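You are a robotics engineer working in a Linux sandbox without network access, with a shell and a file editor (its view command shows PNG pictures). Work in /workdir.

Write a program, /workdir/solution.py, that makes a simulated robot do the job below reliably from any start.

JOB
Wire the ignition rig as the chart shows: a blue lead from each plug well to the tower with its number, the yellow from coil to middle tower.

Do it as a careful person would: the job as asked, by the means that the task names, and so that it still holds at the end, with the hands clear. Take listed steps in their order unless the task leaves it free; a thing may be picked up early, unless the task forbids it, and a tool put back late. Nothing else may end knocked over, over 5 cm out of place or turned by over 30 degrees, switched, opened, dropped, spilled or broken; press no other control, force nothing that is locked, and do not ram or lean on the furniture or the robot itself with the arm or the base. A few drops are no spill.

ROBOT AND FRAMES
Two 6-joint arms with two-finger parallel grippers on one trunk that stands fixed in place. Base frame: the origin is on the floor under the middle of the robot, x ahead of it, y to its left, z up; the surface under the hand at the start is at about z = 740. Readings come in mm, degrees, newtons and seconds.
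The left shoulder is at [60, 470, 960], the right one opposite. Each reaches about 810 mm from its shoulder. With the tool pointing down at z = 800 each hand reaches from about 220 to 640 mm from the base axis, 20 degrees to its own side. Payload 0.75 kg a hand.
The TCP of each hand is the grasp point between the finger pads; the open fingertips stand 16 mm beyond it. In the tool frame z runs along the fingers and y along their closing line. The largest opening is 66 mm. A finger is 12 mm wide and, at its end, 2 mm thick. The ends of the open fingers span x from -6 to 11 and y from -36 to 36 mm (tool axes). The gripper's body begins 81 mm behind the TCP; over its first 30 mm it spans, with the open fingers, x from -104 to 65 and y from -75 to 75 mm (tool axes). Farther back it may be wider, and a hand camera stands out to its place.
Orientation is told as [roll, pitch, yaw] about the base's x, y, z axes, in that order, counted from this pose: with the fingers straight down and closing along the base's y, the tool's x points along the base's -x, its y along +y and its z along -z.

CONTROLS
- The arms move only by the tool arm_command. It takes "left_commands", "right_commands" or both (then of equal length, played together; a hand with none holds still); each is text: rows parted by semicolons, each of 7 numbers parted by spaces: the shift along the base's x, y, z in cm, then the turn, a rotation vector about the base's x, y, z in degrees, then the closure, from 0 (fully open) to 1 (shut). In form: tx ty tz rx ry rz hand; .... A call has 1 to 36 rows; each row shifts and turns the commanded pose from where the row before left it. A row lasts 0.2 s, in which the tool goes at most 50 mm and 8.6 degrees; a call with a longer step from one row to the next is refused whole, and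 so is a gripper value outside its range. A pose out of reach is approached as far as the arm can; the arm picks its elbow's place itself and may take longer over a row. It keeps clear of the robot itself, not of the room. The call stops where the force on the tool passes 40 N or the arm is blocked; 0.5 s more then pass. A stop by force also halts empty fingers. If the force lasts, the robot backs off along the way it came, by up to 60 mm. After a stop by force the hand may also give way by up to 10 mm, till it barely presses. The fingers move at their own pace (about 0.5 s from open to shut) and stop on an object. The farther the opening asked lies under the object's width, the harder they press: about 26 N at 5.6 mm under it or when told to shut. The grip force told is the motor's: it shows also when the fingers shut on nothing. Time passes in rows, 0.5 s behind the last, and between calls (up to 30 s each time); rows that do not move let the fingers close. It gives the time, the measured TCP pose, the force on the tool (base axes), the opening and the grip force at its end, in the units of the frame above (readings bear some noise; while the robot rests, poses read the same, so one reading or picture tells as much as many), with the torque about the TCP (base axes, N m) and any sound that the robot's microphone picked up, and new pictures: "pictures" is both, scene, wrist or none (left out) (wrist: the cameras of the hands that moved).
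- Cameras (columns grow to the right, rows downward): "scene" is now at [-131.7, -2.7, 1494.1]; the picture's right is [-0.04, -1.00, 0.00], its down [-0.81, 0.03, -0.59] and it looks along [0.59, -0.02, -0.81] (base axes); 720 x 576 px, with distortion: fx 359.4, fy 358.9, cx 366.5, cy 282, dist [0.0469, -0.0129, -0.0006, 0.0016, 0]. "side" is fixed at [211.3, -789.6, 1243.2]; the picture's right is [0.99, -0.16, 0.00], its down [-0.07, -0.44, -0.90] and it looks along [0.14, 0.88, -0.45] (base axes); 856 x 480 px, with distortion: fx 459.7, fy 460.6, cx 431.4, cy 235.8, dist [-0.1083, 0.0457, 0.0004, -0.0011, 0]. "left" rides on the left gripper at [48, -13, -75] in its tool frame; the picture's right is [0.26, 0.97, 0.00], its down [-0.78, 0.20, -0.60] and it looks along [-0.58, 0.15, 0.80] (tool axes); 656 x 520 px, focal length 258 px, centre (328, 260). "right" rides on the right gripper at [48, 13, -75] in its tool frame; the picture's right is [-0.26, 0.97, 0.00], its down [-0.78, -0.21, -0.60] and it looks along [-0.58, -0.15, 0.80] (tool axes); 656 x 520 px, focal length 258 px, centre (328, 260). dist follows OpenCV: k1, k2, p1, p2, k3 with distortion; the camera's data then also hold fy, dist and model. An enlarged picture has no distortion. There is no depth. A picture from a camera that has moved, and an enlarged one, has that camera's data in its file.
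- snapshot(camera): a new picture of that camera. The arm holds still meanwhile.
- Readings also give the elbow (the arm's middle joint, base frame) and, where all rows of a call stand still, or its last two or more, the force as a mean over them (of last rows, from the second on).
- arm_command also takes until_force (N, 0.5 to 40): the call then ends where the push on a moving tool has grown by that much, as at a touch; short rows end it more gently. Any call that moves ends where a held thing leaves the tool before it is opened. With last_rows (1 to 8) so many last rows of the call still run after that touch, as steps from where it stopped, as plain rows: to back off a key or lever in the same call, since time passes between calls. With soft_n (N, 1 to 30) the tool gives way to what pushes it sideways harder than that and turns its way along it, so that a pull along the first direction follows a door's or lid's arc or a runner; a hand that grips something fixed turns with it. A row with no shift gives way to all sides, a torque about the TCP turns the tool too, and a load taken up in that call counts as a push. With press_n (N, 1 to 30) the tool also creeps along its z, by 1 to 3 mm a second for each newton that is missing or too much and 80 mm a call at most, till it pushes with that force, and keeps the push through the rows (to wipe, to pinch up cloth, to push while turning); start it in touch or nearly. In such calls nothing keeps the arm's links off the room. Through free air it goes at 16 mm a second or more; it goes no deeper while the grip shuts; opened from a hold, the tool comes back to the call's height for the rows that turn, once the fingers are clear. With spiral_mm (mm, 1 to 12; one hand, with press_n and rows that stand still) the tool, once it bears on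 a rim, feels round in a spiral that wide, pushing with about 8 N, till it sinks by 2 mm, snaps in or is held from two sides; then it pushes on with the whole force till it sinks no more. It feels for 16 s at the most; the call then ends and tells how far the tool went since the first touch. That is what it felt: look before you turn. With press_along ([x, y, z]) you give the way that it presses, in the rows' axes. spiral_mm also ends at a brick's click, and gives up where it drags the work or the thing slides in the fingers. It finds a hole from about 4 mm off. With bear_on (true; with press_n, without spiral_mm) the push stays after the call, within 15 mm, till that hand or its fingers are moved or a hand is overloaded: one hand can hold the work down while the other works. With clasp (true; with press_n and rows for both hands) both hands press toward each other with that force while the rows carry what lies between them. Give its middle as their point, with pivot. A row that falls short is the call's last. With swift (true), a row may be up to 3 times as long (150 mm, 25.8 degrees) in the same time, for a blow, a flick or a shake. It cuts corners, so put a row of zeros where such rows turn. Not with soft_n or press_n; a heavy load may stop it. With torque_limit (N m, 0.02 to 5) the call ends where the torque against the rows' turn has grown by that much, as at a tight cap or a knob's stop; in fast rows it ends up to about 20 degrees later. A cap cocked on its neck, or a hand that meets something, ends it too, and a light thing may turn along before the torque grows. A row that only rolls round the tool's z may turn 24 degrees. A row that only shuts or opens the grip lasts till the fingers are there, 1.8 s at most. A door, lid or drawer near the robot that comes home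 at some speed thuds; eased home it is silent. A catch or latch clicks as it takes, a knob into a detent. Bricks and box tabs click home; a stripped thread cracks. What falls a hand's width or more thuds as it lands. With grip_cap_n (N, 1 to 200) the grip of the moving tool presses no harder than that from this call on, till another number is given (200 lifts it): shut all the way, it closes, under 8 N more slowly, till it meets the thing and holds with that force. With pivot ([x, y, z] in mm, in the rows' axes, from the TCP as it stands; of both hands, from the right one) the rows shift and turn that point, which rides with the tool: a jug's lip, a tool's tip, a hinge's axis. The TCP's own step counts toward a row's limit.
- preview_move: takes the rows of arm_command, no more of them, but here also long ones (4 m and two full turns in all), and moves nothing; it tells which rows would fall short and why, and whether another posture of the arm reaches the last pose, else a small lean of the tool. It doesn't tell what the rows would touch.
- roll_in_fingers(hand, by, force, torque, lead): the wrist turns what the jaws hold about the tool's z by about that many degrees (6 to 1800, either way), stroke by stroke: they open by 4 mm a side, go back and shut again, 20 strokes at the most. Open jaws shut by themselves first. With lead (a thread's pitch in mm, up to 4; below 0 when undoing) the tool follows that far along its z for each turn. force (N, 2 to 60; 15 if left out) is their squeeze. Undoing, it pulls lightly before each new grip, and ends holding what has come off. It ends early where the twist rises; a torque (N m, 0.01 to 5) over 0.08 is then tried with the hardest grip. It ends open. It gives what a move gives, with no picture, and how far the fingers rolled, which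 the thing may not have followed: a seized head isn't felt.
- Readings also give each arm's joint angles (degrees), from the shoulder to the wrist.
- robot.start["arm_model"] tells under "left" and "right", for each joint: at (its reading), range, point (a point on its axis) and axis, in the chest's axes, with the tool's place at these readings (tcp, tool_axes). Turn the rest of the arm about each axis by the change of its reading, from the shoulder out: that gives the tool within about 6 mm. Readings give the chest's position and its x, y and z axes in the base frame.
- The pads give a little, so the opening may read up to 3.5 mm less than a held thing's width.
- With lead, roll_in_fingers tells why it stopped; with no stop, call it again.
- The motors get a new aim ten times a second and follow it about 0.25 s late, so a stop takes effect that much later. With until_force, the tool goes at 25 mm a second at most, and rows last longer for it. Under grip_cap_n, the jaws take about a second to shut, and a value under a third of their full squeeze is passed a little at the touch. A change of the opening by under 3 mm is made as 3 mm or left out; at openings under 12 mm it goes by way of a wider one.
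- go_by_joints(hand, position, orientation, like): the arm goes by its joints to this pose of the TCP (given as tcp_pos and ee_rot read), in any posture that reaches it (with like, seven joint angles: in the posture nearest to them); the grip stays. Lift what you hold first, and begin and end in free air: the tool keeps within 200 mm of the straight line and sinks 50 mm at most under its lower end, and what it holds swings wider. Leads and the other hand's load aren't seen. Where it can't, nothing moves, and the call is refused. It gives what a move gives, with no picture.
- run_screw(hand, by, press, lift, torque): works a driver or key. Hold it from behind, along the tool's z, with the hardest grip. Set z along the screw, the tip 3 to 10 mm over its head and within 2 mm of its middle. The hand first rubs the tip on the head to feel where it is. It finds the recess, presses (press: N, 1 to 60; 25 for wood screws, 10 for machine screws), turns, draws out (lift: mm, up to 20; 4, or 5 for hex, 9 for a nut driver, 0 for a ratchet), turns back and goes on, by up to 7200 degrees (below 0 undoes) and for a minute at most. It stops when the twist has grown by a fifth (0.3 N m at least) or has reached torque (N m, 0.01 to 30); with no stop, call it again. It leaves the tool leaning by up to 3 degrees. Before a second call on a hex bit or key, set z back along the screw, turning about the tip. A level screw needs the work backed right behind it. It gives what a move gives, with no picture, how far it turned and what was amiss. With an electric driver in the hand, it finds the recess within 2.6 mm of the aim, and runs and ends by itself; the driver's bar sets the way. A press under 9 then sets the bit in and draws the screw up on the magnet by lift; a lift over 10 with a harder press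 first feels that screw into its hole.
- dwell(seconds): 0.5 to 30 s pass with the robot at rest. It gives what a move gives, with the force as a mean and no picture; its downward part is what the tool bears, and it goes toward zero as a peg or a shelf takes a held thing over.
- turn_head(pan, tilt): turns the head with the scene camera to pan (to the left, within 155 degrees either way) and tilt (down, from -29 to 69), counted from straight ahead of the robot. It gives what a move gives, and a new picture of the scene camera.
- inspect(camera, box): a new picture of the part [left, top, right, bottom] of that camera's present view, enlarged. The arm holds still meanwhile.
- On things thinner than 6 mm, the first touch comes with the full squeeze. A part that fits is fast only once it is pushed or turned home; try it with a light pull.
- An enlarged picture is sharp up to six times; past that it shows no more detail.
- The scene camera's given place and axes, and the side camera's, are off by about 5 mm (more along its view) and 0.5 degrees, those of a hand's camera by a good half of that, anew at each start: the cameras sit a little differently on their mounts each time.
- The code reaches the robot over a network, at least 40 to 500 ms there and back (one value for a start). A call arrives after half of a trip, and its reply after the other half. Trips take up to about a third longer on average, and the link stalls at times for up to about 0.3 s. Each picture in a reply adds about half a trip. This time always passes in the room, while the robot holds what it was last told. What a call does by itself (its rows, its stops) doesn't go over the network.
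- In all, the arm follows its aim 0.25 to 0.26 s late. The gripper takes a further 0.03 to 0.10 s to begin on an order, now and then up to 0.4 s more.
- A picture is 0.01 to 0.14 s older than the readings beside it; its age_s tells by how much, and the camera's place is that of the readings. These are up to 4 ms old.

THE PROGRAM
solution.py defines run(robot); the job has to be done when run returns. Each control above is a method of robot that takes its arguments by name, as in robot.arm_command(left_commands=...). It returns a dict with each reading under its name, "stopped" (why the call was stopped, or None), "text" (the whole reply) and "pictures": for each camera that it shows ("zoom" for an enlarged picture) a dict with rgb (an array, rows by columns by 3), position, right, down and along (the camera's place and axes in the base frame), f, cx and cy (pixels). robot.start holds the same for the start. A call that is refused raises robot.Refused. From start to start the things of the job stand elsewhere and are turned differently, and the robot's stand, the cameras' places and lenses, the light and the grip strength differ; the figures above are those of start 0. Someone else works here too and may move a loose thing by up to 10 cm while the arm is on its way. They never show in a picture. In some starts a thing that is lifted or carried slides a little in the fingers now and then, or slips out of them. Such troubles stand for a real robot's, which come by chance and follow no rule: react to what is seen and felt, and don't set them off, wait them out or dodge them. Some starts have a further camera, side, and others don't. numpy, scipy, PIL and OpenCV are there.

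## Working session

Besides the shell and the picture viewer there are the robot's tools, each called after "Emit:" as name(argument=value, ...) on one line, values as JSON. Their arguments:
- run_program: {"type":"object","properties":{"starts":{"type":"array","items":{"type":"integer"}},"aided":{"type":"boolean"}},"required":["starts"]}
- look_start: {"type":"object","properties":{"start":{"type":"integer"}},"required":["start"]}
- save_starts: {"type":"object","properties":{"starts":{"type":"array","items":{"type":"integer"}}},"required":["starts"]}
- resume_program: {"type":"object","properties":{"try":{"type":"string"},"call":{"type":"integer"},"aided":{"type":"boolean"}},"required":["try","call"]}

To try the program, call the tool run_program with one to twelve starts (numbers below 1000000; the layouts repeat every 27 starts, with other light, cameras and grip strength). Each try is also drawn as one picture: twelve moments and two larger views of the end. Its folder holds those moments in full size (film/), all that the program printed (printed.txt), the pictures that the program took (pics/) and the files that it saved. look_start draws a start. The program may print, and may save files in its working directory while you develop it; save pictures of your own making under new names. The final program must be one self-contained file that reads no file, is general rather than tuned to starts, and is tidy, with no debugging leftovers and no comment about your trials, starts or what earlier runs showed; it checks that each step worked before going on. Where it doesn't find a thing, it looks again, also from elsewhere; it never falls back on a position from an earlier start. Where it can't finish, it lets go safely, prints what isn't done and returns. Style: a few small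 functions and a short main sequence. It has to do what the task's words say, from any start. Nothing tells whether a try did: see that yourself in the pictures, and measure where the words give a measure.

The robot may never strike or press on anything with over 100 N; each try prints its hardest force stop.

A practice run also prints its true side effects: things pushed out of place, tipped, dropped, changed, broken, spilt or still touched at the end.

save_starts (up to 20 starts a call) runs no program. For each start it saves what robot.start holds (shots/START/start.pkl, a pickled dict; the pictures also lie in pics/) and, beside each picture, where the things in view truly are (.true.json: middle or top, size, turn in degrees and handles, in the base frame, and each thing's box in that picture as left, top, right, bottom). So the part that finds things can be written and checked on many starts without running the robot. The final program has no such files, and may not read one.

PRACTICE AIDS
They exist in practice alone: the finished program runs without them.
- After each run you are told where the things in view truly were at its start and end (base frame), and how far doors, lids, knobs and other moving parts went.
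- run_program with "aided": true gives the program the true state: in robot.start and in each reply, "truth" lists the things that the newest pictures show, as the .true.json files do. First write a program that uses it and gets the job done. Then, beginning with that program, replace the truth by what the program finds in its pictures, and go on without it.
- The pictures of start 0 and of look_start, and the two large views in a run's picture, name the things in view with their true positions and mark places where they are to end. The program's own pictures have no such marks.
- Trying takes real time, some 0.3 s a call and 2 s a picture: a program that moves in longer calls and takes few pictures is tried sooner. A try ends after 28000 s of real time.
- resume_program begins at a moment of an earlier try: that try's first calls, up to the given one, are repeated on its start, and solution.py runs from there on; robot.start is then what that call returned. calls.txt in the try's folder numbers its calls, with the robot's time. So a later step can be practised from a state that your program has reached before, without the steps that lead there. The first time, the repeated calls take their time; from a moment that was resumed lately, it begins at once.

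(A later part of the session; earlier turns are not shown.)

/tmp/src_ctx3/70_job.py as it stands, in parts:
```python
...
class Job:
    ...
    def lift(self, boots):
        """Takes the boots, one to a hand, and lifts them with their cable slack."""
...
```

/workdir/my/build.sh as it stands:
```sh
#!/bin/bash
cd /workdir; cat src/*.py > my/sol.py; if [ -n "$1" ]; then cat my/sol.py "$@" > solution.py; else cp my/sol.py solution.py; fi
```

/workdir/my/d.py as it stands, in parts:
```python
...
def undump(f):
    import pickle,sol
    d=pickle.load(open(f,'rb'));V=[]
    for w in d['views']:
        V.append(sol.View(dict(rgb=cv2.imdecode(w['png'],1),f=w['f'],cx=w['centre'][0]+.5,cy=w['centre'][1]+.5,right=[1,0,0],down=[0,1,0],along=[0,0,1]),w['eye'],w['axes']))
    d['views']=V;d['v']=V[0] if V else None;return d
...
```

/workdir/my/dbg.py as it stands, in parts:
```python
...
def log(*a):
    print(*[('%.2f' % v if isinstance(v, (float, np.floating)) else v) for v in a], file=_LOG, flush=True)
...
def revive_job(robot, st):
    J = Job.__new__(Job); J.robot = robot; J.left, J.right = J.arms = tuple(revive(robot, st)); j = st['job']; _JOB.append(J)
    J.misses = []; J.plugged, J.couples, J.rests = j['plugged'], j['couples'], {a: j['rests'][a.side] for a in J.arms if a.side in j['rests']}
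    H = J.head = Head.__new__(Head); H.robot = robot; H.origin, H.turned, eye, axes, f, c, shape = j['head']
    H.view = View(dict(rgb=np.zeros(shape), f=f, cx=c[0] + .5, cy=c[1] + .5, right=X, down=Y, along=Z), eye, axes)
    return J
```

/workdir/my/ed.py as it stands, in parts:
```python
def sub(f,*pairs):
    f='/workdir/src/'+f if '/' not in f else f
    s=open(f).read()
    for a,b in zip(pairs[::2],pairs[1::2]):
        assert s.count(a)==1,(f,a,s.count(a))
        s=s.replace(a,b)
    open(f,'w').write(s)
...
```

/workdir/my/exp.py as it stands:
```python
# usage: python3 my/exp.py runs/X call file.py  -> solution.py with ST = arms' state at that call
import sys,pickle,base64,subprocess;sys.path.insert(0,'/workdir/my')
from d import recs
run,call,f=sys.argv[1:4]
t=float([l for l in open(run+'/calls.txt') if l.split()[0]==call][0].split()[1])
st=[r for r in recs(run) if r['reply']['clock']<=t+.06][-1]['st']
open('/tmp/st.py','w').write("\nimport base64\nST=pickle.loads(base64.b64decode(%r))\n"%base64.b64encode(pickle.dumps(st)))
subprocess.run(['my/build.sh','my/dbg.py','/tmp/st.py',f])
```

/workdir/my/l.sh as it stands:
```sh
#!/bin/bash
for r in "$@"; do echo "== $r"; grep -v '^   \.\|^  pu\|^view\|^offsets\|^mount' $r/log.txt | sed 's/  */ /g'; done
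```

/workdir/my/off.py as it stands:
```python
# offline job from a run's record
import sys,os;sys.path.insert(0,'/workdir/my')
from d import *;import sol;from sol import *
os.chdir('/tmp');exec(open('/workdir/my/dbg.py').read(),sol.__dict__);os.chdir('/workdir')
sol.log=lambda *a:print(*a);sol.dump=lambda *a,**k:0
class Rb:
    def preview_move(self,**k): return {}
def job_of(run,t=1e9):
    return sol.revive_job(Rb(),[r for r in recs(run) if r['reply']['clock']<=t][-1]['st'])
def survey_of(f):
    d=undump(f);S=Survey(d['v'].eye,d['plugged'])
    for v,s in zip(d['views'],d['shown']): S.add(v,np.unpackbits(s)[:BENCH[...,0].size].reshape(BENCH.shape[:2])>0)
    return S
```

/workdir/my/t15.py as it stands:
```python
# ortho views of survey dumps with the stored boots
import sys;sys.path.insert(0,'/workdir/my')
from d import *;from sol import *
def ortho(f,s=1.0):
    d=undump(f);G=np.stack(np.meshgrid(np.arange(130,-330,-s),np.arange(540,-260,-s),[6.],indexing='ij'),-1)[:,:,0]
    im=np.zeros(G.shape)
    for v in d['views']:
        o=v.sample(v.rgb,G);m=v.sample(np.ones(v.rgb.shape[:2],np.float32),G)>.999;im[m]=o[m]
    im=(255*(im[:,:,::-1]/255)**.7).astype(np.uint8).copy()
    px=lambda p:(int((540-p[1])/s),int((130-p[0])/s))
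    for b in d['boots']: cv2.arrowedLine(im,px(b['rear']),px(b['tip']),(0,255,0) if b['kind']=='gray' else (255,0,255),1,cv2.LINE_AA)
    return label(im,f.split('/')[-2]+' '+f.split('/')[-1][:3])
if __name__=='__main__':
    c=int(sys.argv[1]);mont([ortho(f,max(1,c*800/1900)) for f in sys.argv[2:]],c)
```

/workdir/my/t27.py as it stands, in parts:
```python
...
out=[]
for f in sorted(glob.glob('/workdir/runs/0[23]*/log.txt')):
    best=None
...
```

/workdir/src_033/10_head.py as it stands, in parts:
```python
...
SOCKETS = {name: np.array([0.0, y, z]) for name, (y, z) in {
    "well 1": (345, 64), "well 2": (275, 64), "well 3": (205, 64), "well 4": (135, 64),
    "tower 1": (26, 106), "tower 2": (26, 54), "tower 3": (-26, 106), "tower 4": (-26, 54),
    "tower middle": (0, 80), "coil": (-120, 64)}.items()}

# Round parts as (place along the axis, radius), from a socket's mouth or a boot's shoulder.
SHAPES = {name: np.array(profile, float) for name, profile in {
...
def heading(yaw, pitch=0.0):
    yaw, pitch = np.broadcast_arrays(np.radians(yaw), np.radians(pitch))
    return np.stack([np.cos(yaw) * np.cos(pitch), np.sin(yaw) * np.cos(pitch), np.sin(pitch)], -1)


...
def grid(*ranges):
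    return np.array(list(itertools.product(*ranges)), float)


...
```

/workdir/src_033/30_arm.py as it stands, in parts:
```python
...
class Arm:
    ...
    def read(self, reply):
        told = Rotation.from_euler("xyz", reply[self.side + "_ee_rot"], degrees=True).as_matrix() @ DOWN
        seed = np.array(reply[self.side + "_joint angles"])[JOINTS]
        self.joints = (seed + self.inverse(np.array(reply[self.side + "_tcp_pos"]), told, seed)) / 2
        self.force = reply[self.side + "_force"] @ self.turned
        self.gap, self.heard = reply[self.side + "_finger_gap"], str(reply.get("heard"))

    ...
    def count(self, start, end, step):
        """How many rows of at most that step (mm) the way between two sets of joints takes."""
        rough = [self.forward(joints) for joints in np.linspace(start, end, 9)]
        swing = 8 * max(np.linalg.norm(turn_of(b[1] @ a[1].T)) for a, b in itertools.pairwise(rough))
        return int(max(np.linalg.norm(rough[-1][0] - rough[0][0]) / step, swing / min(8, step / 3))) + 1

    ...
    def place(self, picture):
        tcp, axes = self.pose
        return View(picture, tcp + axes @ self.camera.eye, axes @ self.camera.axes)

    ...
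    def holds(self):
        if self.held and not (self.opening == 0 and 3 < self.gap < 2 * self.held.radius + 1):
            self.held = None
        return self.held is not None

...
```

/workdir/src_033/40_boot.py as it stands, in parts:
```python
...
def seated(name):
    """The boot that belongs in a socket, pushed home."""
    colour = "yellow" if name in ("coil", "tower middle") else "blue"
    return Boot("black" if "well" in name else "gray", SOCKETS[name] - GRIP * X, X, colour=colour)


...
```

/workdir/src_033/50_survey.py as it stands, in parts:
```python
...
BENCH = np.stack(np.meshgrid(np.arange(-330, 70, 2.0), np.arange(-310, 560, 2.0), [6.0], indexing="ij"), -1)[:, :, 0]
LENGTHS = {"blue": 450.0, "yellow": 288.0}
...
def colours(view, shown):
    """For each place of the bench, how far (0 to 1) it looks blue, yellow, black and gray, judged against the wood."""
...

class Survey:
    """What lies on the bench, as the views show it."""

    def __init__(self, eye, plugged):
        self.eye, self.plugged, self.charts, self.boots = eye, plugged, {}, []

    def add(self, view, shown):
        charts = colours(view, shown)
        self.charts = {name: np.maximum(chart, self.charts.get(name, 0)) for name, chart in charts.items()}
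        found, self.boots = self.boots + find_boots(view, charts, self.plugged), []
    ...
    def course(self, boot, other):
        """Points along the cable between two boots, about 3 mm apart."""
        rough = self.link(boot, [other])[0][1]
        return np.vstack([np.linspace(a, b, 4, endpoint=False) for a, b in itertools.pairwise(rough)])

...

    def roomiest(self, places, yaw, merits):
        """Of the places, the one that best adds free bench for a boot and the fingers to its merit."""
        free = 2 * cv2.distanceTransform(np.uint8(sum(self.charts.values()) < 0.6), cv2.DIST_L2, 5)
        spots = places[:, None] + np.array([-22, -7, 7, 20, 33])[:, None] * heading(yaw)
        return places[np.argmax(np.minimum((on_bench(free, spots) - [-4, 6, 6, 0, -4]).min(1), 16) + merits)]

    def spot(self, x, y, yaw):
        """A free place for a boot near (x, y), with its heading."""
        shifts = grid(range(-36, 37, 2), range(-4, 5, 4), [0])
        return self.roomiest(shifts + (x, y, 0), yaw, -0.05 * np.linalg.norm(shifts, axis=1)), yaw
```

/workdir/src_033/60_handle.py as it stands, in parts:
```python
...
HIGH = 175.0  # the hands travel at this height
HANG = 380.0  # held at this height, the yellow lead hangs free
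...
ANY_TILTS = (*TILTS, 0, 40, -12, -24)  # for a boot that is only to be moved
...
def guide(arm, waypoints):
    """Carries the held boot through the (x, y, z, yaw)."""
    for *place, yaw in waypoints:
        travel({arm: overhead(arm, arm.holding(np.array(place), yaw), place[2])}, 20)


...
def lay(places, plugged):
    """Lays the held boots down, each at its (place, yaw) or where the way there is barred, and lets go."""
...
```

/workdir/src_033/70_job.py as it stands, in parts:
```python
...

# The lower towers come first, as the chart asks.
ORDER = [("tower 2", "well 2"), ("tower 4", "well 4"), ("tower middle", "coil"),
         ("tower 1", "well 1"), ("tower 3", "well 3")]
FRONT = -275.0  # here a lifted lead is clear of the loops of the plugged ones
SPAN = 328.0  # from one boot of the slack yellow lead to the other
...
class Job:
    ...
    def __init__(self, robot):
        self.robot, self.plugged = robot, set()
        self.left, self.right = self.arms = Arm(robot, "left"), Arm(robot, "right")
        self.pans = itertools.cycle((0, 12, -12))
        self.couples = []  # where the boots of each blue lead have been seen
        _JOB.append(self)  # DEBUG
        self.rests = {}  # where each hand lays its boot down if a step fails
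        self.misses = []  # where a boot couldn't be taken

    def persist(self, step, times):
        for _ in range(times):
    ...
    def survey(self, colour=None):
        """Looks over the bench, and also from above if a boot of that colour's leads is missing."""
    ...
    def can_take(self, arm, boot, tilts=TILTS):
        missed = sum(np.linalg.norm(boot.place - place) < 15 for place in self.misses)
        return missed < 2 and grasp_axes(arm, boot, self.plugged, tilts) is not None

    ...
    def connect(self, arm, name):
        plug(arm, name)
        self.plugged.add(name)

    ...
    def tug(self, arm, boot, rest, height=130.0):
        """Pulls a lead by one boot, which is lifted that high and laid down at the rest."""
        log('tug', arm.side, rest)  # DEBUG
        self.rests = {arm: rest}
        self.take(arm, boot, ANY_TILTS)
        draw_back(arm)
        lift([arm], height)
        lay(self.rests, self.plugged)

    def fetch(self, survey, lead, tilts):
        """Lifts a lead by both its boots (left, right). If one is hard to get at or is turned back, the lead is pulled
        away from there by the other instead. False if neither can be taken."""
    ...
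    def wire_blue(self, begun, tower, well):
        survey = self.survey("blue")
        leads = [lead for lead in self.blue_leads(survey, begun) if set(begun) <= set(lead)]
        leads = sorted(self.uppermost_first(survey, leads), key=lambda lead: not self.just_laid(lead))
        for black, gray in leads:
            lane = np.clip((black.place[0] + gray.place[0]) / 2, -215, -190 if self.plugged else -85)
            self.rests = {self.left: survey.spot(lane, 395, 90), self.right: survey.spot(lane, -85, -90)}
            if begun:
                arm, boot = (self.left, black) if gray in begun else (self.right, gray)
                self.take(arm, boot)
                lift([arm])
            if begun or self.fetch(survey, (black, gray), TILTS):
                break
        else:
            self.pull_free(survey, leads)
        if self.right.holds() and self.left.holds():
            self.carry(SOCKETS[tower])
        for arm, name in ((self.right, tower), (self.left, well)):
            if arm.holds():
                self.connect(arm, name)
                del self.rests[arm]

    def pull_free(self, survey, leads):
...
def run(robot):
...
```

View /workdir/my/a.png

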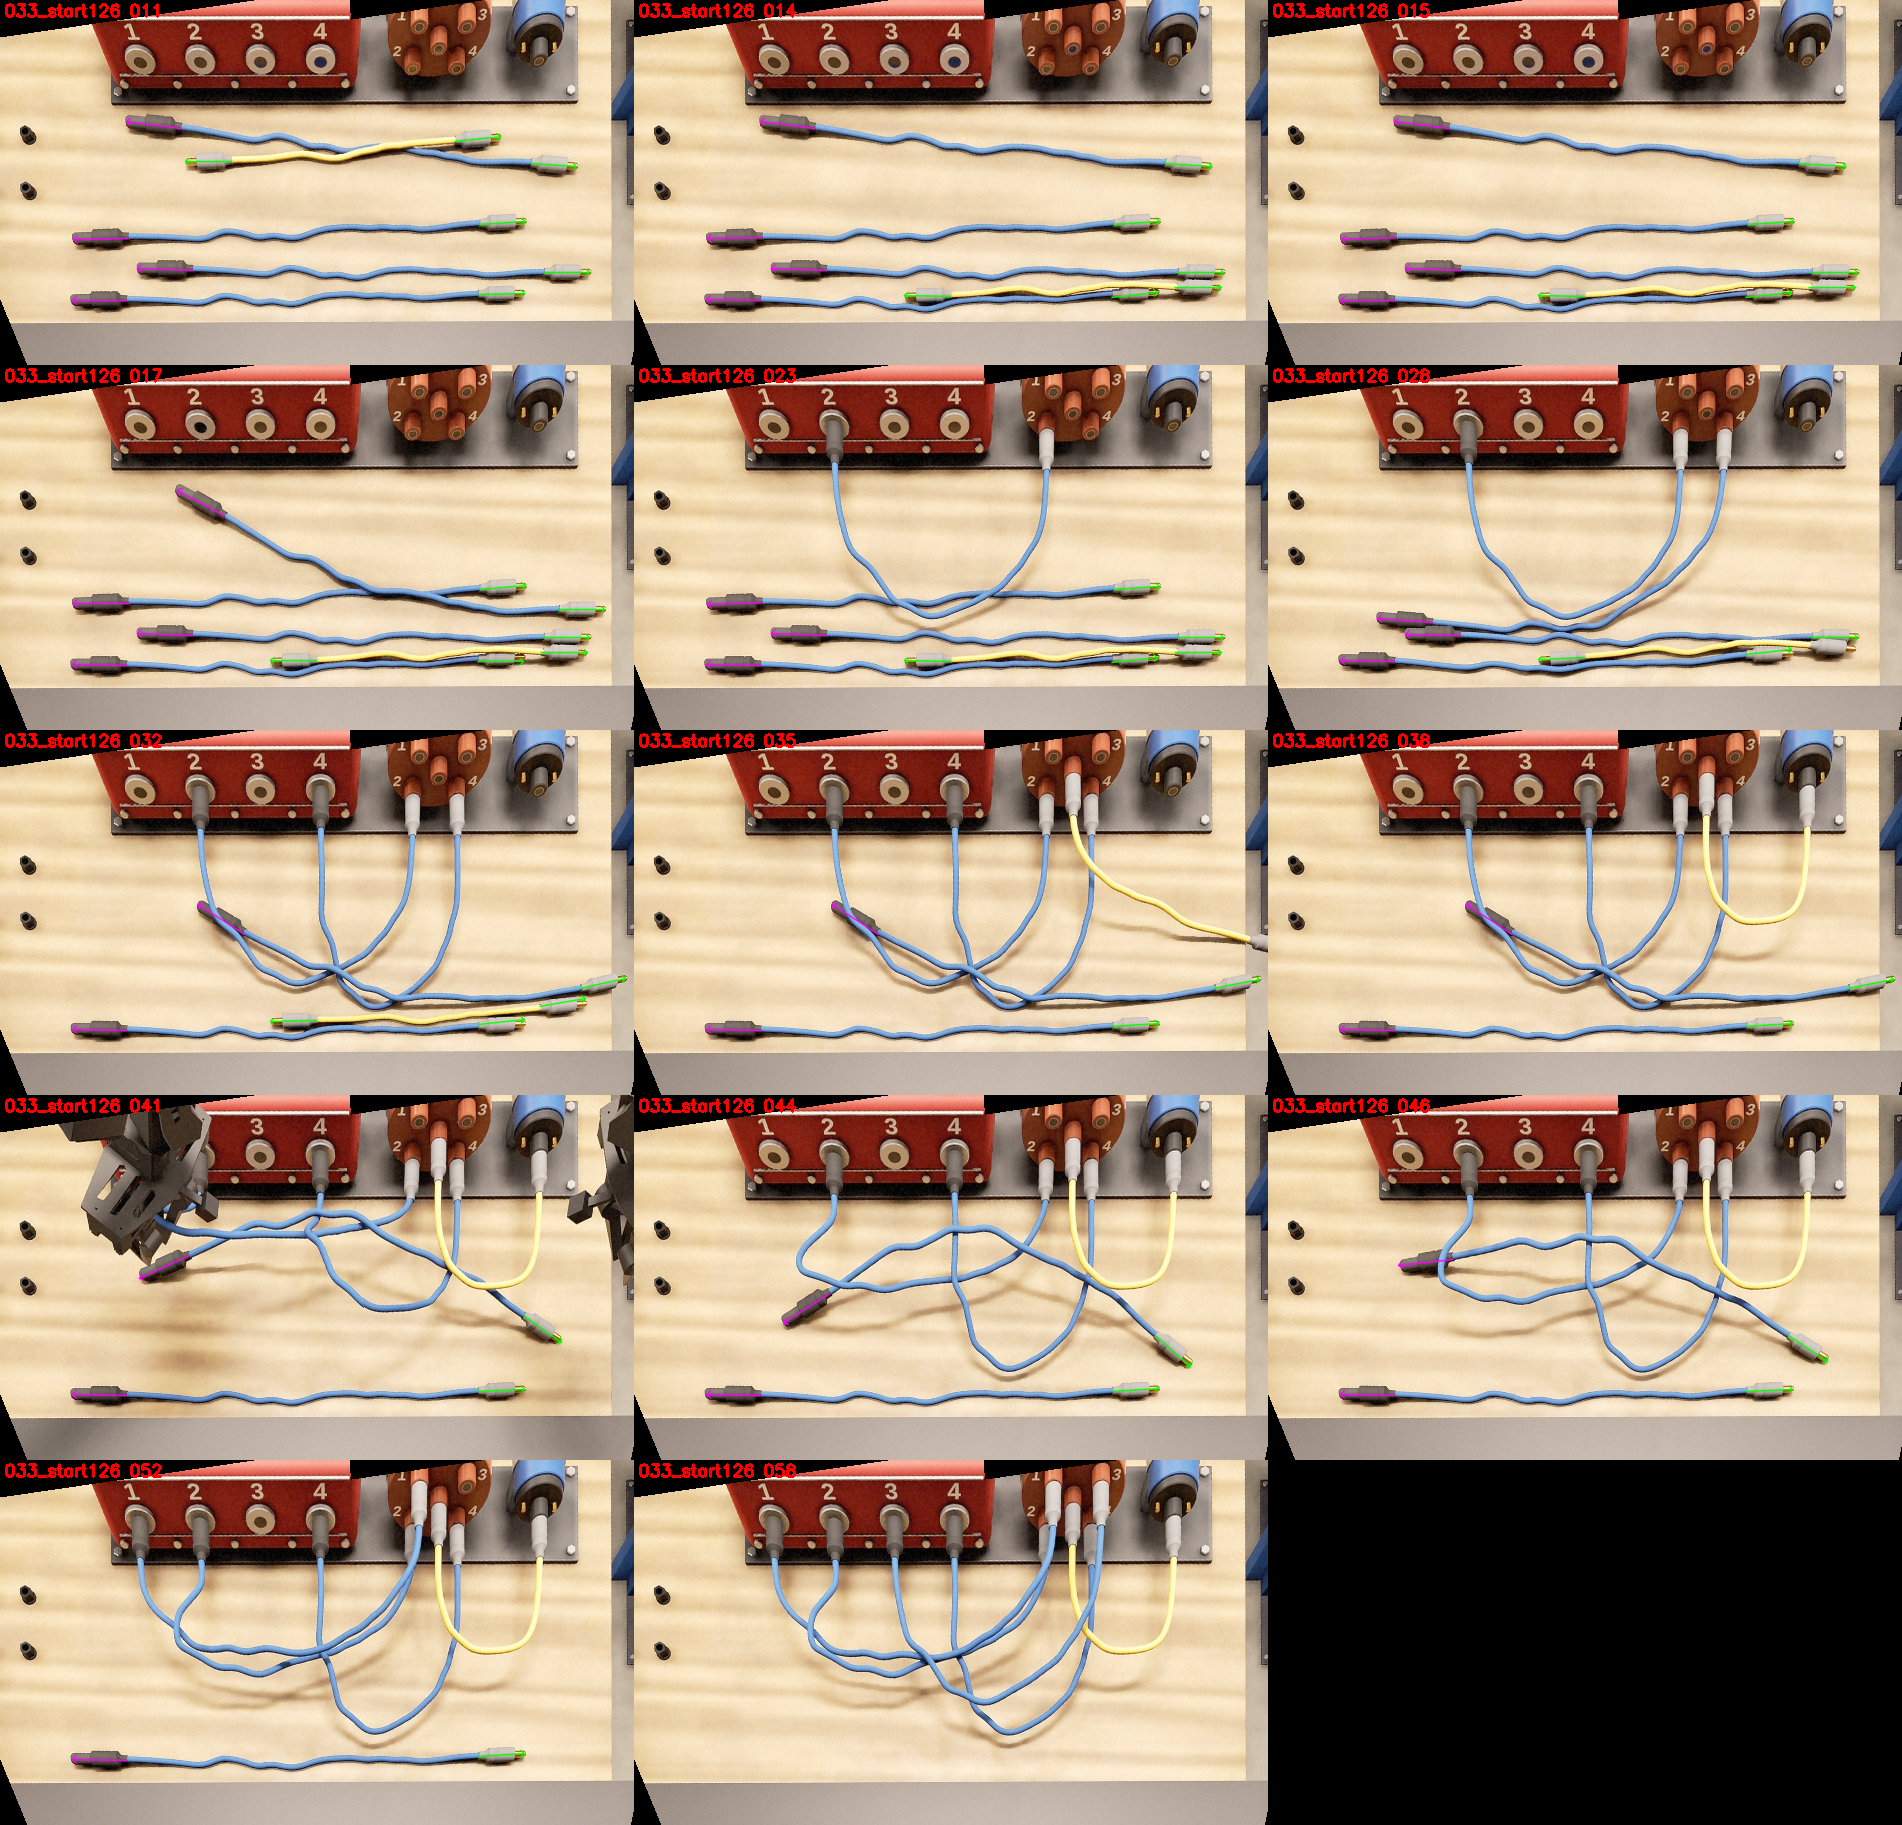

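```bash
cd /workdir && for r in runs/027* runs/028* runs/032* runs/033*; do my/l.sh $r | grep -B1 -A3 'sits badly' | grep -v 'TROUBLE\|^--\|doubts' | cut -c1-150 | sed "s/^sight/${r:5} sight/"; done
```

```text
027_start28 sight 28 well 4 held [-7.4 -1.6 24.1] tilt -24 dtip [-13.4 -1.6 -31.8] 0.18 socket [-0. -0. -0.] 0.00 gap 0.00
survey 29 2 bb(-60,159)11 yg(-119,-163)-89 bb(-270,367)91 bb(-212,340)86 bg(-251,-123)-86 yg(-120,166)89 bg(-232,-149)-88
take 30 left black [-66.8 159.8 12.5] off [-6. -0. 4.1] yaw 11 pitch -7 q 0.37 [0.39, -0.09, -0.92]
027_start65 sight 58 tower 3 held [-14.6 -0.3 25.1] tilt 25 dtip [-15.6 -0.1 5.2] 0.18 socket [-0.1 1. -5.8] 0.18 gap 10.10
survey 59 2 bb(-212,420)73 bg(-185,-58)-76
take 60 left black [-212.4 419.5 7.4] off [-0.1 -1.5 -1. ] yaw 73 pitch 1 q 0.46 [0.1, 0.34, -0.93]
027_start82 sight 44 tower 3 held [ 2.9 -0.7 10.3] tilt -9 dtip [ -1.5 -0.6 -18.5] 0.35 socket [-0.8 -1.7 -9.1] 0.33 gap 15.50
survey 45 2 bb(-214,402)80 bg(-210,-84)-83
take 46 left black [-216.7 400.2 8.4] off [-2.2 -2.4 -0. ] yaw 81 pitch 1 q 0.45 [0.05, 0.35, -0.94]
028_start14 sight 42 tower 3 held [ 2.4 -0.5 17.7] tilt -16 dtip [ 0.6 -0.8 -11.6] 0.31 socket [ 0.3 -1.5 -2.1] 0.15 gap 15.10
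survey 43 2 bb(-212,398)83 bg(-211,-89)-83
take 44 left black [-214.1 396.6 11.5] off [-2.1 -1.7 3. ] yaw 84 pitch 0 q 0.44 [0.04, 0.35, -0.94]
028_start17 sight 24 tower middle held [ 5.5 -0.9 9.8] tilt -13 dtip [ 1.5 -0.6 -14.8] 0.33 socket [-0.2 1.7 -1.6] 0.15 gap 15.40
EVENT 397.6 {'stopped': 'stopped in row 13 (right hand): the force on the tool passed its limit at 42 N (the readings are from after the stop); the co
EVENT 398.7 {'heard': 'thud'}
survey 25 4 bg(-76,-110)-55 bb(-265,313)95 bg(-254,-174)-91
032_start21 sight 48 well 1 held [3.2 0.9 9. ] tilt -1 dtip [ -3.1 0.7 -17.2] 0.33 socket [ 0.4 1. -3.1] 0.16 gap 17.20
survey 49 2 bb(-253,438)90 bb(-167,393)78 bg(-240,-50)-88
take 50 left black [-171.2 393.4 8.8] off [-3.3 -0.3 0.4] yaw 79 pitch 0 q 0.45 [0.06, 0.34, -0.94]
032_start23 sight 27 tower middle held [ 4.3 -0.9 10.4] tilt -11 dtip [ 0.7 -0.6 -14.3] 0.35 socket [ 0.2 0.3 -0.8] 0.14 gap 15.30
survey 28 2 yg(-56,174)98 bg(-200,-125)-89 bg(-234,-159)-88 bb(-245,330)89 bb(-203,364)88 yg(-82,-154)-96
take 29 right gray [ -90.2 -152.1 14.3] off [-8.1 2.9 6. ] yaw -87 pitch -16 q 0.39 [0.0, -0.06, -1.0]
held [ 3. -0.1 9.1] 10.00
033_start113 sight 44 well 3 held [ 3.5 0.8 12.2] tilt 5 dtip [-1.8 0.9 -5.1] 0.40 socket [ 0.4 0.4 -0.9] 0.15 gap 17.30
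survey 45 2 bb(-212,337)86
take 46 left black [-214.9 337.5 11.2] off [-2.5 0.3 2.6] yaw 87 pitch 1 q 0.45 [0.02, 0.34, -0.94]
033_start116 sight 24 well 4 held [1.6 0.5 8.7] tilt 0 dtip [ -4.4 1. -16.4] 0.32 socket [ 0. -0. -1.4] 0.16 gap 17.50
survey 25 2 bb(-242,350)86 bg(-262,-139)-90 yg(-211,163)87 bb(-185,360)86 yg(-206,-166)-84 bg(-192,-186)-88 bb(-200,304)93
take 26 left black [-187.6 359.7 10. ] off [-2.4 -0.8 1.5] yaw 86 pitch -2 q 0.43 [0.01, 0.31, -0.95]
033_start126 sight 27 well 4 held [2.5 1.1 8.7] tilt -3 dtip [ -3.2 1.2 -18. ] 0.36 socket [-0.2 -1.9 -4.4] 0.14 gap 17.40
survey 28 2 yg(-240,163)92 bg(-233,-86)-83 bb(-244,402)88 bg(-214,-169)-90 bb(-193,355)85 bb(-211,319)88
take 29 left black [-196.6 353.4 11.1] off [-3. -2.2 2.7] yaw 85 pitch 0 q 0.42 [0.03, 0.33, -0.94]
033_start131 sight 22 tower 4 held [ 0.3 -0.7 10.8] tilt 2 dtip [-4.5 -0.6 -9.8] 0.39 socket [-0.2 1. -0.7] 0.14 gap 15.10
survey 23 2 bb(-173,397)86 yg(-55,162)88 yg(-49,-168)-89 bb(-244,331)90 bg(-234,-160)-88 bb(-202,365)89 bg(-193,-127)-88 bg(-215,-92)-90
crossing 24 [-200. 114.6 7. ] 180 68
033_start131 sight 31 tower middle held [ 3. -0.7 10.3] tilt -7 dtip [ 0.3 -0.5 -12.3] 0.36 socket [-0.2 1.1 -3.4] 0.12 gap 15.40
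survey 32 2 yg(-48,172)87 bb(-244,331)90 bb(-202,365)88 bg(-234,-160)-88 bg(-193,-126)-87 yg(-72,-158)-103
take 33 right gray [ -79.7 -153.7 16.6] off [-7.2 4.7 8.5] yaw -89 pitch -19 q 0.38 [-0.06, -0.26, -0.96]
held [2.2 0.7 8.2] 9.90
033_start131 sight 41 tower 1 held [ 2.4 -0.7 10.2] tilt -8 dtip [ -1.4 -0.7 -17.9] 0.36 socket [ 0.6 1.3 -0.5] 0.17 gap 15.40
survey 42 2 bb(-169,399)88 bb(-244,331)90 bg(-234,-160)-88 bg(-161,-91)-91
take 43 left black [-172.9 396.5 10.7] off [-3.2 -3.2 2.3] yaw 88 pitch -1 q 0.45 [0.01, 0.32, -0.95]
033_start132 sight 29 tower middle held [ 5.3 -0.7 12.1] tilt -20 dtip [ 2.1 -0.6 -22.7] 0.31 socket [ 0.5 1.1 -0.3] 0.12 gap 15.20
survey 30 2 yg(-64,179)90 bb(-249,359)90 bb(-212,310)90 bg(-195,-179)-87 bg(-245,-129)-91 yg(-102,-153)-99
take 31 right gray [-107.2 -149.9 15.1] off [-5.1 3.6 6.9] yaw -92 pitch -14 q 0.39 [-0.04, -0.25, -0.97]
held [ 3.1 -0.8 9.6] 10.30
```

```bash
cd /workdir && my/l.sh runs/033_start136 | grep -B12 -A10 'EVENT' | cut -c1-170; python3 my/t15.py 3 $(ls runs/033_start136/*survey.pkl)
```

```text
take 34 right gray [-140.7 -259.8 0.5] off [ 3.2 -3.9 0.5] yaw -94 pitch -13 q 0.35 [-0.03, -0.09, -1.0]
held [2.9 1. 7.7] 10.30
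sight 35 coil held [ 3.5 -0.3 8.9] tilt 23 dtip [ 1.4 -0.7 3.1] 0.33 socket [ 0.1 -0.5 0.1] 0.18 gap 15.40
sight 36 coil held [ 3.5 -0.3 8.9] tilt 23 dtip [-0. 0. 0.] 0.33 socket [ 0.1 -0.3 -0.7] 0.15 gap 15.40
SNAP 11 [14.5 0. -0.4] [16. 0. -0.4]
check 6
survey 37 2 bb(-178,482)81 bb(-272,365)91 bg(-250,-122)-87 bg(-180,-6)-81
doubts [[18.0, -1.9], [-1.3, 18.0]]
take 38 left black [-179.6 481.1 9.8] off [-1.4 -1.3 1.4] yaw 81 pitch 1 q 0.44 [0.05, 0.35, -0.94]
held [ 3.1 -1.2 9.8] 11.40
take 39 right gray [-182.3 -5.4 7.4] off [-2.1 1.3 -1. ] yaw -85 pitch -22 q 0.27 [0.05, -0.31, -0.95]
held [ 3.2 0.5 11. ] 10.80
EVENT 798.0 {'stopped': 'stopped in row 4 (right hand): the force on the tool passed its limit at 47 N (the readings are from after the stop); the commanded pose is now t
TROUBLE a hand was stopped on its way
EVENT 800.4 {'stopped': 'stopped in row 5 (right hand): the force on the tool passed its limit at 40 N (the readings are from after the stop); the commanded pose is now t
survey 40 2 bb(-161,394)74 bb(-272,365)91 bg(-179,-84)-74 bg(-250,-122)-87
doubts [[2.4, 14.6], [10.5, -0.9]]
take 41 left black [-162.6 394.3 9.5] off [-1. -0.7 0.9] yaw 75 pitch 1 q 0.44 [0.09, 0.33, -0.94]
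held [1.8 1. 8.9] 11.40
take 42 right gray [-181.4 -86. 9.9] off [-2.3 -1.1 1.5] yaw -75 pitch 1 q 0.34 [0.09, -0.33, -0.94]
held [ 2.8 -1. 10.6] 10.30
sight 43 tower 1 held [ 3.1 -0.4 10.4] tilt 20 dtip [ 0.5 -0.8 0.2] 0.33 socket [ 0.2 0.1 -1. ] 0.22 gap 15.40
SNAP 17 [15.2 -0.3 -0.3] [15.4 -0. -0.7]
sight 44 well 1 held [2.4 0.6 8. ] tilt 21 dtip [ 0.8 0.5 -0.4] 0.33 socket [ 0.1 0.6 -2.4] 0.21 gap 17.30
SNAP 14 [24.4 -0. 0.5] [25.2 -0.1 -0.2]
```

View /workdir/my/a.png

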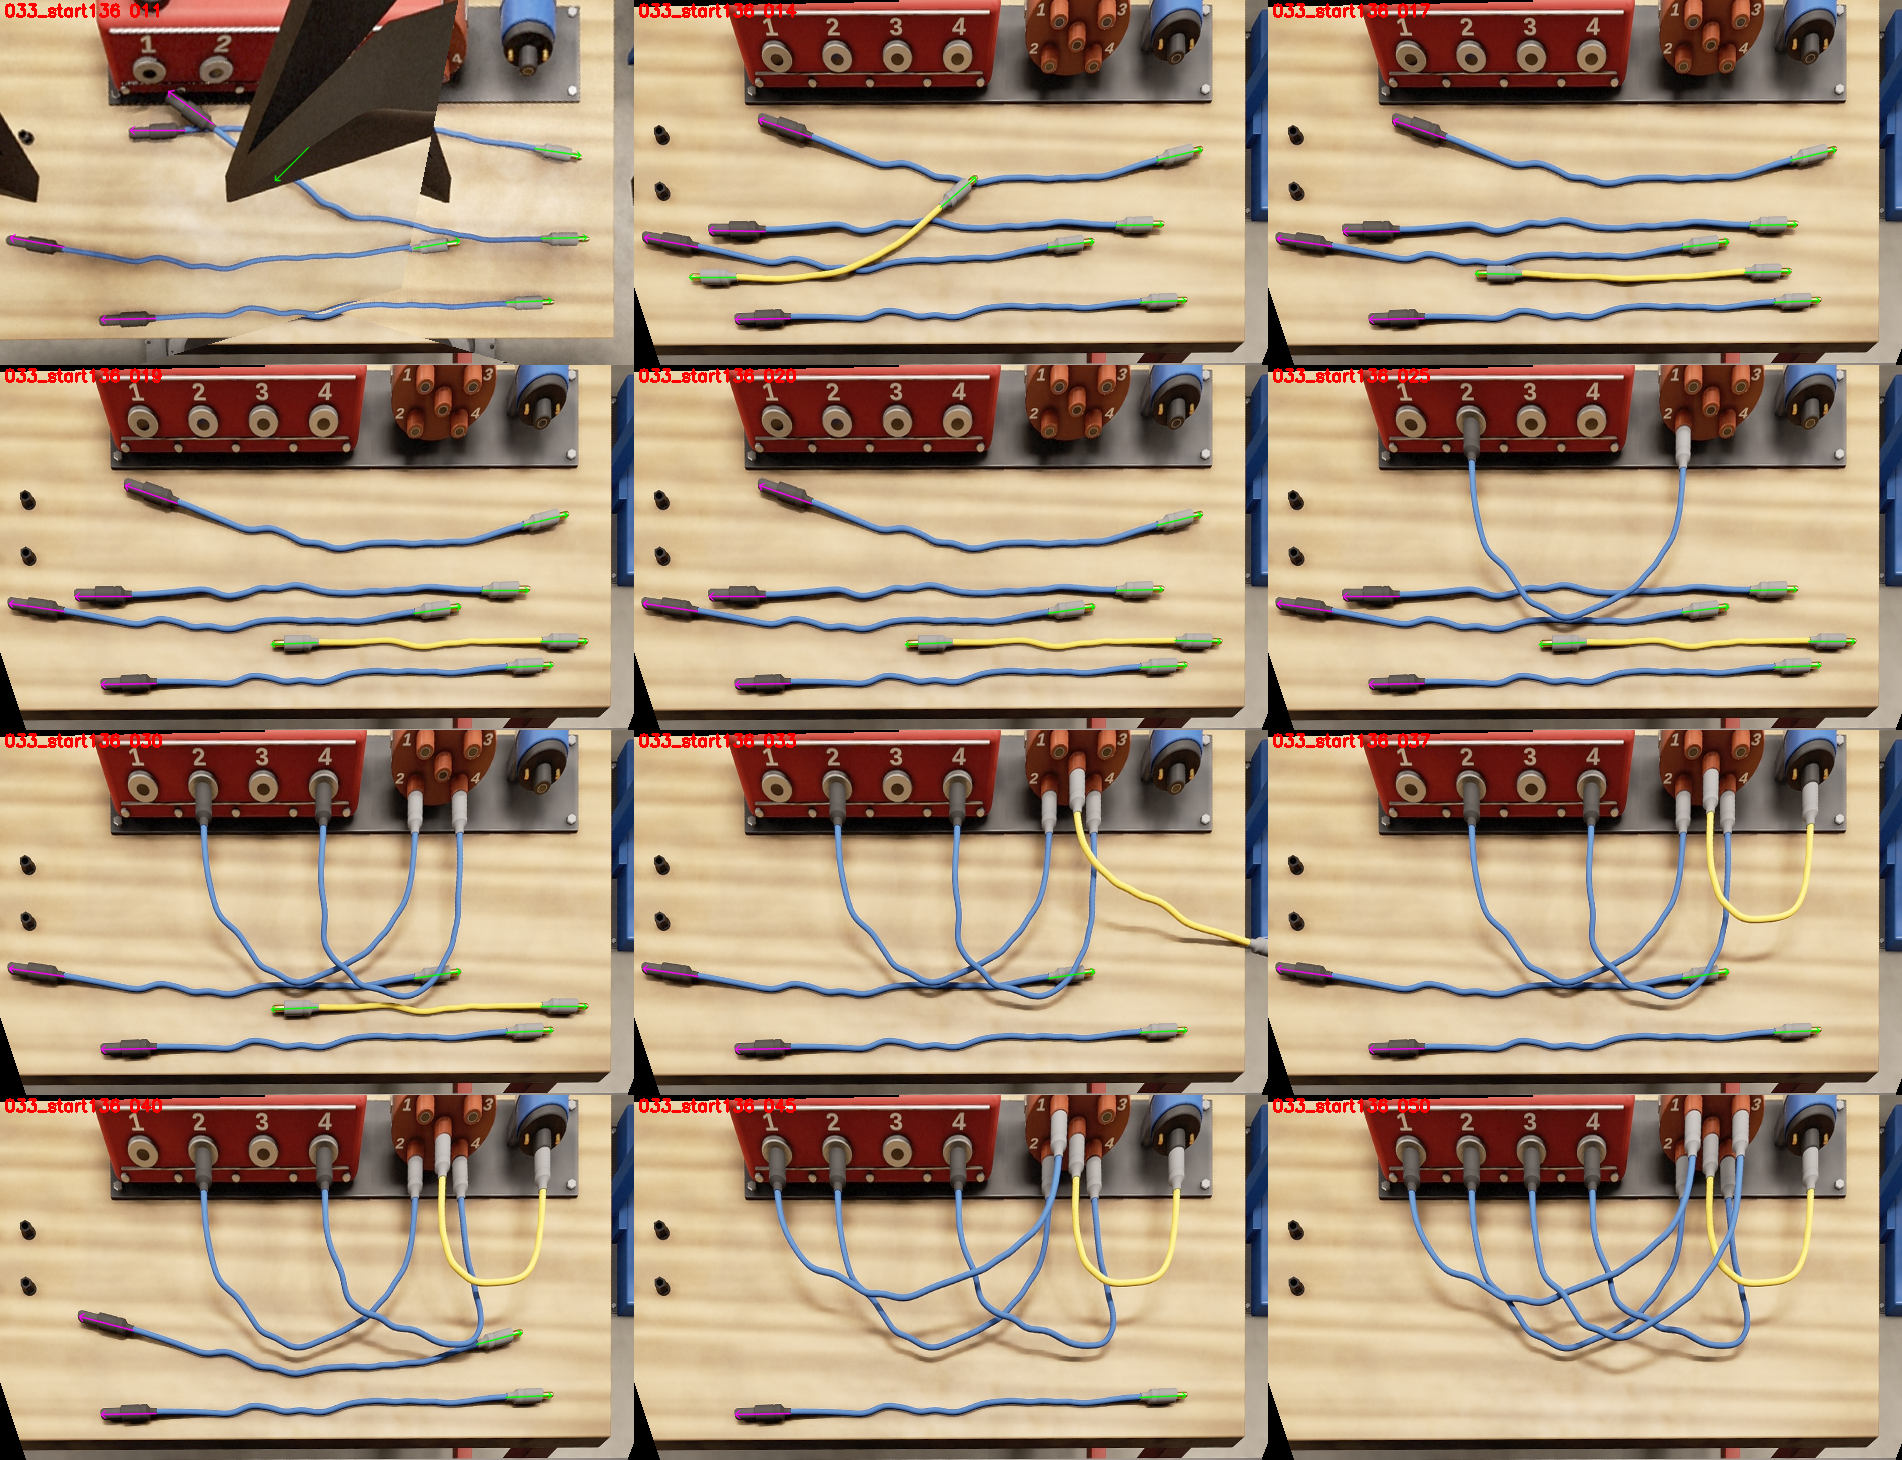

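```bash
cd /workdir && cat > my/t33.py <<'E'
import sys,glob,re;sys.path.insert(0,'/workdir/my')
from off import *
from multiprocessing import Pool
sol.log=lambda *a:0
def charts_of(f):
    d=undump(f);S=Survey(d['v'].eye,d['plugged'])
    for v,s in zip(d['views'],d['shown']):
        ch=colours(v,np.unpackbits(s)[:BENCH[...,0].size].reshape(BENCH.shape[:2])>0)
        S.charts={n:np.maximum(c,S.charts.get(n,0)) for n,c in ch.items()}
    return S
nums=lambda s:np.array([float(x) for x in re.findall(r'-?\d+\.?\d*',s)])
def f(run):
    L=open(run+'/log.txt').read().split('\n');out=[];loops=None
    for i,l in enumerate(L):
        if l.startswith('survey'): sf=run+'/%03d_survey.pkl'%int(l.split()[1]);loops=None
        if l.startswith('take'):
            if loops is None:
                S=charts_of(sf);loops={a:S.course(seated(b),seated(a)) for a,b in ORDER if {a,b}<=S.plugged}
            if not loops: continue
            p=nums(l[l.index('['):l.index(']')]);side=l.split()[2][0]
            D={a:cv2.pointPolygonTest(np.float32(np.vstack([c[:1]*(0,1,1),c,c[-1:]*(0,1,1)])[:,:2]),tuple(p[:2]),True) for a,c in loops.items()}
            a=max(D,key=D.get)
            if D[a]>-45:
                F=[0];on=False;res=''
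                for m in L[i+1:]:
                    if m.startswith('held'): on=True
                    if m.startswith(('sight','TROUBLE','survey')): res=m[:60];break
                    if on and m.startswith('   .') and m.split()[2]==side: F.append(np.linalg.norm(nums(m[m.index('F ['):m.index('gap')])))
                out.append((D[a],'%s #%s %s %s %s F%.0f %s'%(run[5:],l.split()[1],l.split()[3],p[:2],a,max(F),re.sub(' +',' ',res))))
    return out
runs=[r for r in glob.glob('runs/*') if int(r[5:8]) in (23,24,27,28,32,33) and r[5:] not in ('024_start35','024_start28','028_start17')]
with Pool(2) as p: R=sum(p.map(f,runs),[])
for d,s in sorted(R,reverse=True): print('%4.0f'%d,s)
E
time python3 my/t33.py
```

```text
  67 027_start28 #30 black [-66.8 159.8] tower 2 F10 sight 31 well 4 held [ 0.5 1. 10. ] tilt 27 dtip [-0.5 1.
  15 027_start66 #48 gray [-122.9  -85.1] tower middle F0 TROUBLE the fingers have missed a boot
  15 033_start126 #39 black [-118.   249.3] tower 2 F11 TROUBLE a hand was stopped on its way
  13 027_start66 #51 gray [-125.5  -86.3] tower middle F10 TROUBLE a hand was stopped on its way
  12 027_start66 #54 gray [-12.4 -80.2] tower middle F0 TROUBLE a boot doesn't lie where it seemed to
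   2 033_start136 #39 gray [-182.3   -5.4] tower 4 F20 TROUBLE a hand was stopped on its way
   2 027_start55 #40 gray [-182.8   -6. ] tower 4 F0 TROUBLE the fingers have missed a boot
  -0 027_start66 #57 gray [-151.4  -93.2] tower middle F6 sight 58 tower 3 held [ 3. -1. 9.4] tilt 21 dtip [-0.1 -1
  -6 027_start65 #54 gray [-155.5  -93.7] tower middle F18 TROUBLE a hand was stopped on its way
  -8 027_start65 #57 gray [-144.7 -114.2] tower middle F7 sight 58 tower 3 held [-14.6 -0.3 25.1] tilt 25 dtip [-15.
  -9 027_start65 #48 gray [-145.3  -94.5] tower middle F31 TROUBLE a boot has slipped out of the fingers
  -9 027_start82 #37 gray [-181.7   -6.9] tower 4 F8 sight 38 tower 1 held [ 3.7 -0.8 9.4] tilt 14 dtip [-2.5 -0
  -9 028_start15 #36 gray [-162.2  -51.9] tower middle F12 survey 37 2 bb(-171,284)112 bg(-196,-187)-106
  -9 032_start25 #25 gray [-200.3  150.5] tower 2 F0 TROUBLE a boot doesn't lie where it seemed to
 -11 032_start25 #23 gray [-201.8  148.6] tower 2 F0 TROUBLE a boot doesn't lie where it seemed to
 -14 027_start65 #51 gray [-153.1  -85.4] tower middle F16 TROUBLE a hand was stopped on its way
 -18 027_start65 #45 gray [-142.2  -42. ] tower 4 F0 TROUBLE a boot doesn't lie where it seemed to
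 -23 033_start126 #47 black [-87. 325.] tower 2 F17 sight 49 tower 1 held [ 4.3 -0.9 8.2] tilt 20 dtip [ 0.8 -1
 -23 027_start28 #26 gray [-170.1   68.4] tower 2 F8 sight 27 tower 4 held [ 3.3 -0.6 16.2] tilt 20 dtip [-0.8 -0
 -25 033_start131 #44 gray [-166.4  -87. ] tower middle F7 sight 45 tower 1 held [ 3.4 -0.7 9.5] tilt 15 dtip [-0.1 -0
 -26 033_start136 #42 gray [-181.4  -86. ] tower 4 F7 sight 43 tower 1 held [ 3.1 -0.4 10.4] tilt 20 dtip [ 0.5 -0
 -32 033_start126 #45 black [-139.9  309.4] tower 2 F0 TROUBLE the fingers have missed a boot
 -39 033_start123 #42 gray [-192.3  -39.8] tower 4 F6 sight 43 tower 1 held [ 2.1 -0.9 11.3] tilt 22 dtip [ 0.8 -0
 -44 028_start15 #38 black [-178.   278.4] tower 2 F27 sight 40 tower 3 held [ 3.6 -1.1 11.1] tilt 20 dtip [ 0.5 -1
real	0m47.209s
user	1m30.194s
sys	0m1.539s
```

```bash
cd /workdir && cat > /tmp/p.py <<'E'
import sys;sys.path.insert(0,'/workdir/my')
from ed import *
sub('70_job.py','''# The lower towers come first, as the chart asks.
ORDER = [("tower 2", "well 2"), ("tower 4", "well 4"), ("tower middle", "coil"),
         ("tower 1", "well 1"), ("tower 3", "well 3")]
''','')
sub('10_head.py','''# Round parts as''','''# The sockets of each lead. The lower towers come first, as the chart asks.
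ORDER = [("tower 2", "well 2"), ("tower 4", "well 4"), ("tower middle", "coil"),
         ("tower 1", "well 1"), ("tower 3", "well 3")]

# Round parts as''')
sub('50_survey.py','''class Survey:
''','''def loop_gap(places, plugged):
    """How far places of the bench lie outside the loops of the leads that have both ends in these sockets."""
    gap = np.inf
    for a, b in (map(seated, names) for names in ORDER if plugged.issuperset(names)):
        radius = abs(a.rear[1] - b.rear[1]) / 2
        shift = places - (a.rear + b.rear - (LENGTHS[a.colour] - np.pi * radius) * X) / 2
        gap = np.minimum(gap, np.hypot(np.minimum(shift[..., 0], 0), shift[..., 1]) - radius)
    return gap


def under_loop(boot, plugged):
    """Whether fingers at the boot would catch one of those loops."""
    return loop_gap(boot.place, plugged) < 18


class Survey:
''',
'''    def roomiest(self, places, yaw, merits):
''','''    def roomiest(self, places, yaw, merits, ample=16):
''','''.min(1), 16) + merits)]''','''.min(1), ample) + merits)]''',
'''        """A free place for a boot near (x, y), with its heading."""
        shifts = grid(range(-36, 37, 2), range(-4, 5, 4), [0])
        return self.roomiest(shifts + (x, y, 0), yaw, -0.05 * np.linalg.norm(shifts, axis=1)), yaw
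''','''        """A free place for a boot near (x, y) and away from the loops, with its heading."""
        shifts = grid(range(-36, 37, 2), range(-4, 5, 4), [0])
        places = shifts + (x, y, 0)
        merits = np.minimum(loop_gap(places, self.plugged), 40) - 0.05 * np.linalg.norm(shifts, axis=1)
        return self.roomiest(places, yaw, merits, 22), yaw
''')
sub('70_job.py',
'''        self.misses = []  # where a boot couldn't be taken
''','''        self.misses = []  # where a boot couldn't be taken
        self.clearings = []  # for which towers other leads have been pulled out of the way
''',
'''        lift([arm], height)
        lay(self.rests, self.plugged)
''','''        lift([arm], height)
        if height > HIGH:
            guide(arm, [(*rest[0][:2], height, rest[1])])
        lay(self.rests, self.plugged)
''',
'''        for black, gray in leads:
            lane''','''        if not begun and self.clearings.count(tower) < 3 and self.make_room(survey, leads, tower, well):
            return
        for black, gray in leads:
            lane''',
'''        for arm, name in ((self.right, tower), (self.left, well)):
            if arm.holds():
                self.connect(arm, name)
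                del self.rests[arm]
''','''        if self.right.holds():
            self.connect(self.right, tower)
        if self.left.holds():
            self.rests = {self.left: survey.spot(-160, SOCKETS[tower][1] + 375, 90)}
            self.connect(self.left, well)
        self.rests = {}

    def make_room(self, survey, leads, tower, well):
        """Pulls a blue lead whose boot lies under a loop, or will when its turn comes. False if there is no need."""
        coming = self.plugged.union((tower, well), ("tower middle", "coil") if tower == "tower 4" else ())
        for lead in leads:
            for arm, boot, other in zip(self.arms, lead, lead[::-1]):
                caught = under_loop(other, self.plugged)
                due = caught or (lead != leads[0] and under_loop(boot, coming))
                if due and not under_loop(boot, self.plugged) and self.can_take(arm, boot, ANY_TILTS):
                    self.clearings.append(tower)
                    x = -225 if caught else np.clip(boot.place[0], -215, -85)
                    self.tug(arm, boot, survey.spot(x, 120 + 280 * arm.sign, 90 * arm.sign), HANG if caught else 130)
                    return True
        return False
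''')
E
python3 /tmp/p.py && cat > my/e32.py <<'E'
def run(robot):
    J = revive_job(robot, ST); J.clearings = []
    J.persist(J.wire_next, 7)
    J.survey('blue')
    print(len(J.plugged))
E
for s in 126:38 136:37; do r=runs/033_start${s%:*}; grep -B3 "^survey ${s#*:}" $r/log.txt | cut -c1-60; done
```

```text
   . 592.5 r [ -25.3 -115.8  175.3] lag [-0.1 -1.4  0.3  0.1
   . 594.4 r [-163.  -299.4  271.4] lag [ 0.  -0.3  1.5 -0.5
check 6
survey 38 2 bg(-191,-215)-78 bg(-242,-87)-87 bb(-248,402)88 
   . 746.5 r [ -26.4 -119.1  175.2] lag [-0.  -1.  -0.4  0.1
   . 748.6 r [-212.8 -242.1  272.7] lag [-0.3 -0.6  1.6 -0.1
check 6
survey 37 2 bb(-178,482)81 bb(-272,365)91 bg(-250,-122)-87 b
```

```bash
cd /workdir && python3 - <<'E'
import sys;sys.path.insert(0,'/workdir/my')
from ed import *
sub('70_job.py','''HANG if caught else 130)
''','''HANG if caught else 130)
                    self.rests = {}
''')
sub('/workdir/my/dbg.py',"J.misses = [];","J.misses = []; J.clearings = [];")
E
grep -A3 ' 594\.[0-9] s' runs/033_start126/calls.txt | cut -c1-50; grep -A3 ' 748\.[0-9] s' runs/033_start136/calls.txt | cut -c1-50;  grep -B3 "^survey 25" runs/033_start136/log.txt | cut -c1-60
```

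```text
442 594.4 s arm_command
443 594.5 s inspect
444 594.7 s inspect
445 594.9 s inspect
446 596.7 s inspect
447 601.0 s arm_command
448 602.4 s arm_command
408 748.6 s arm_command
409 749.1 s inspect
410 749.8 s inspect
411 750.6 s inspect
   . 405.1 l [-31.5 273.1 173.1] lag [ 0.1 -1.8  0.7 -0.1 -0
   . 407.9 l [-206.4  593.2  279.1] lag [ 0.2 -0.1  3.3 -0.7
check 2
survey 25 2 bb(-178,482)81 bb(-272,365)91 bb(-162,398)89 bg(
```

```bash
cd /workdir && sed -i 's/J.wire_next, 7/J.wire_next, 4/' my/e32.py; python3 my/exp.py runs/033_start126 442 my/e32.py
```

```text
(no output)
```

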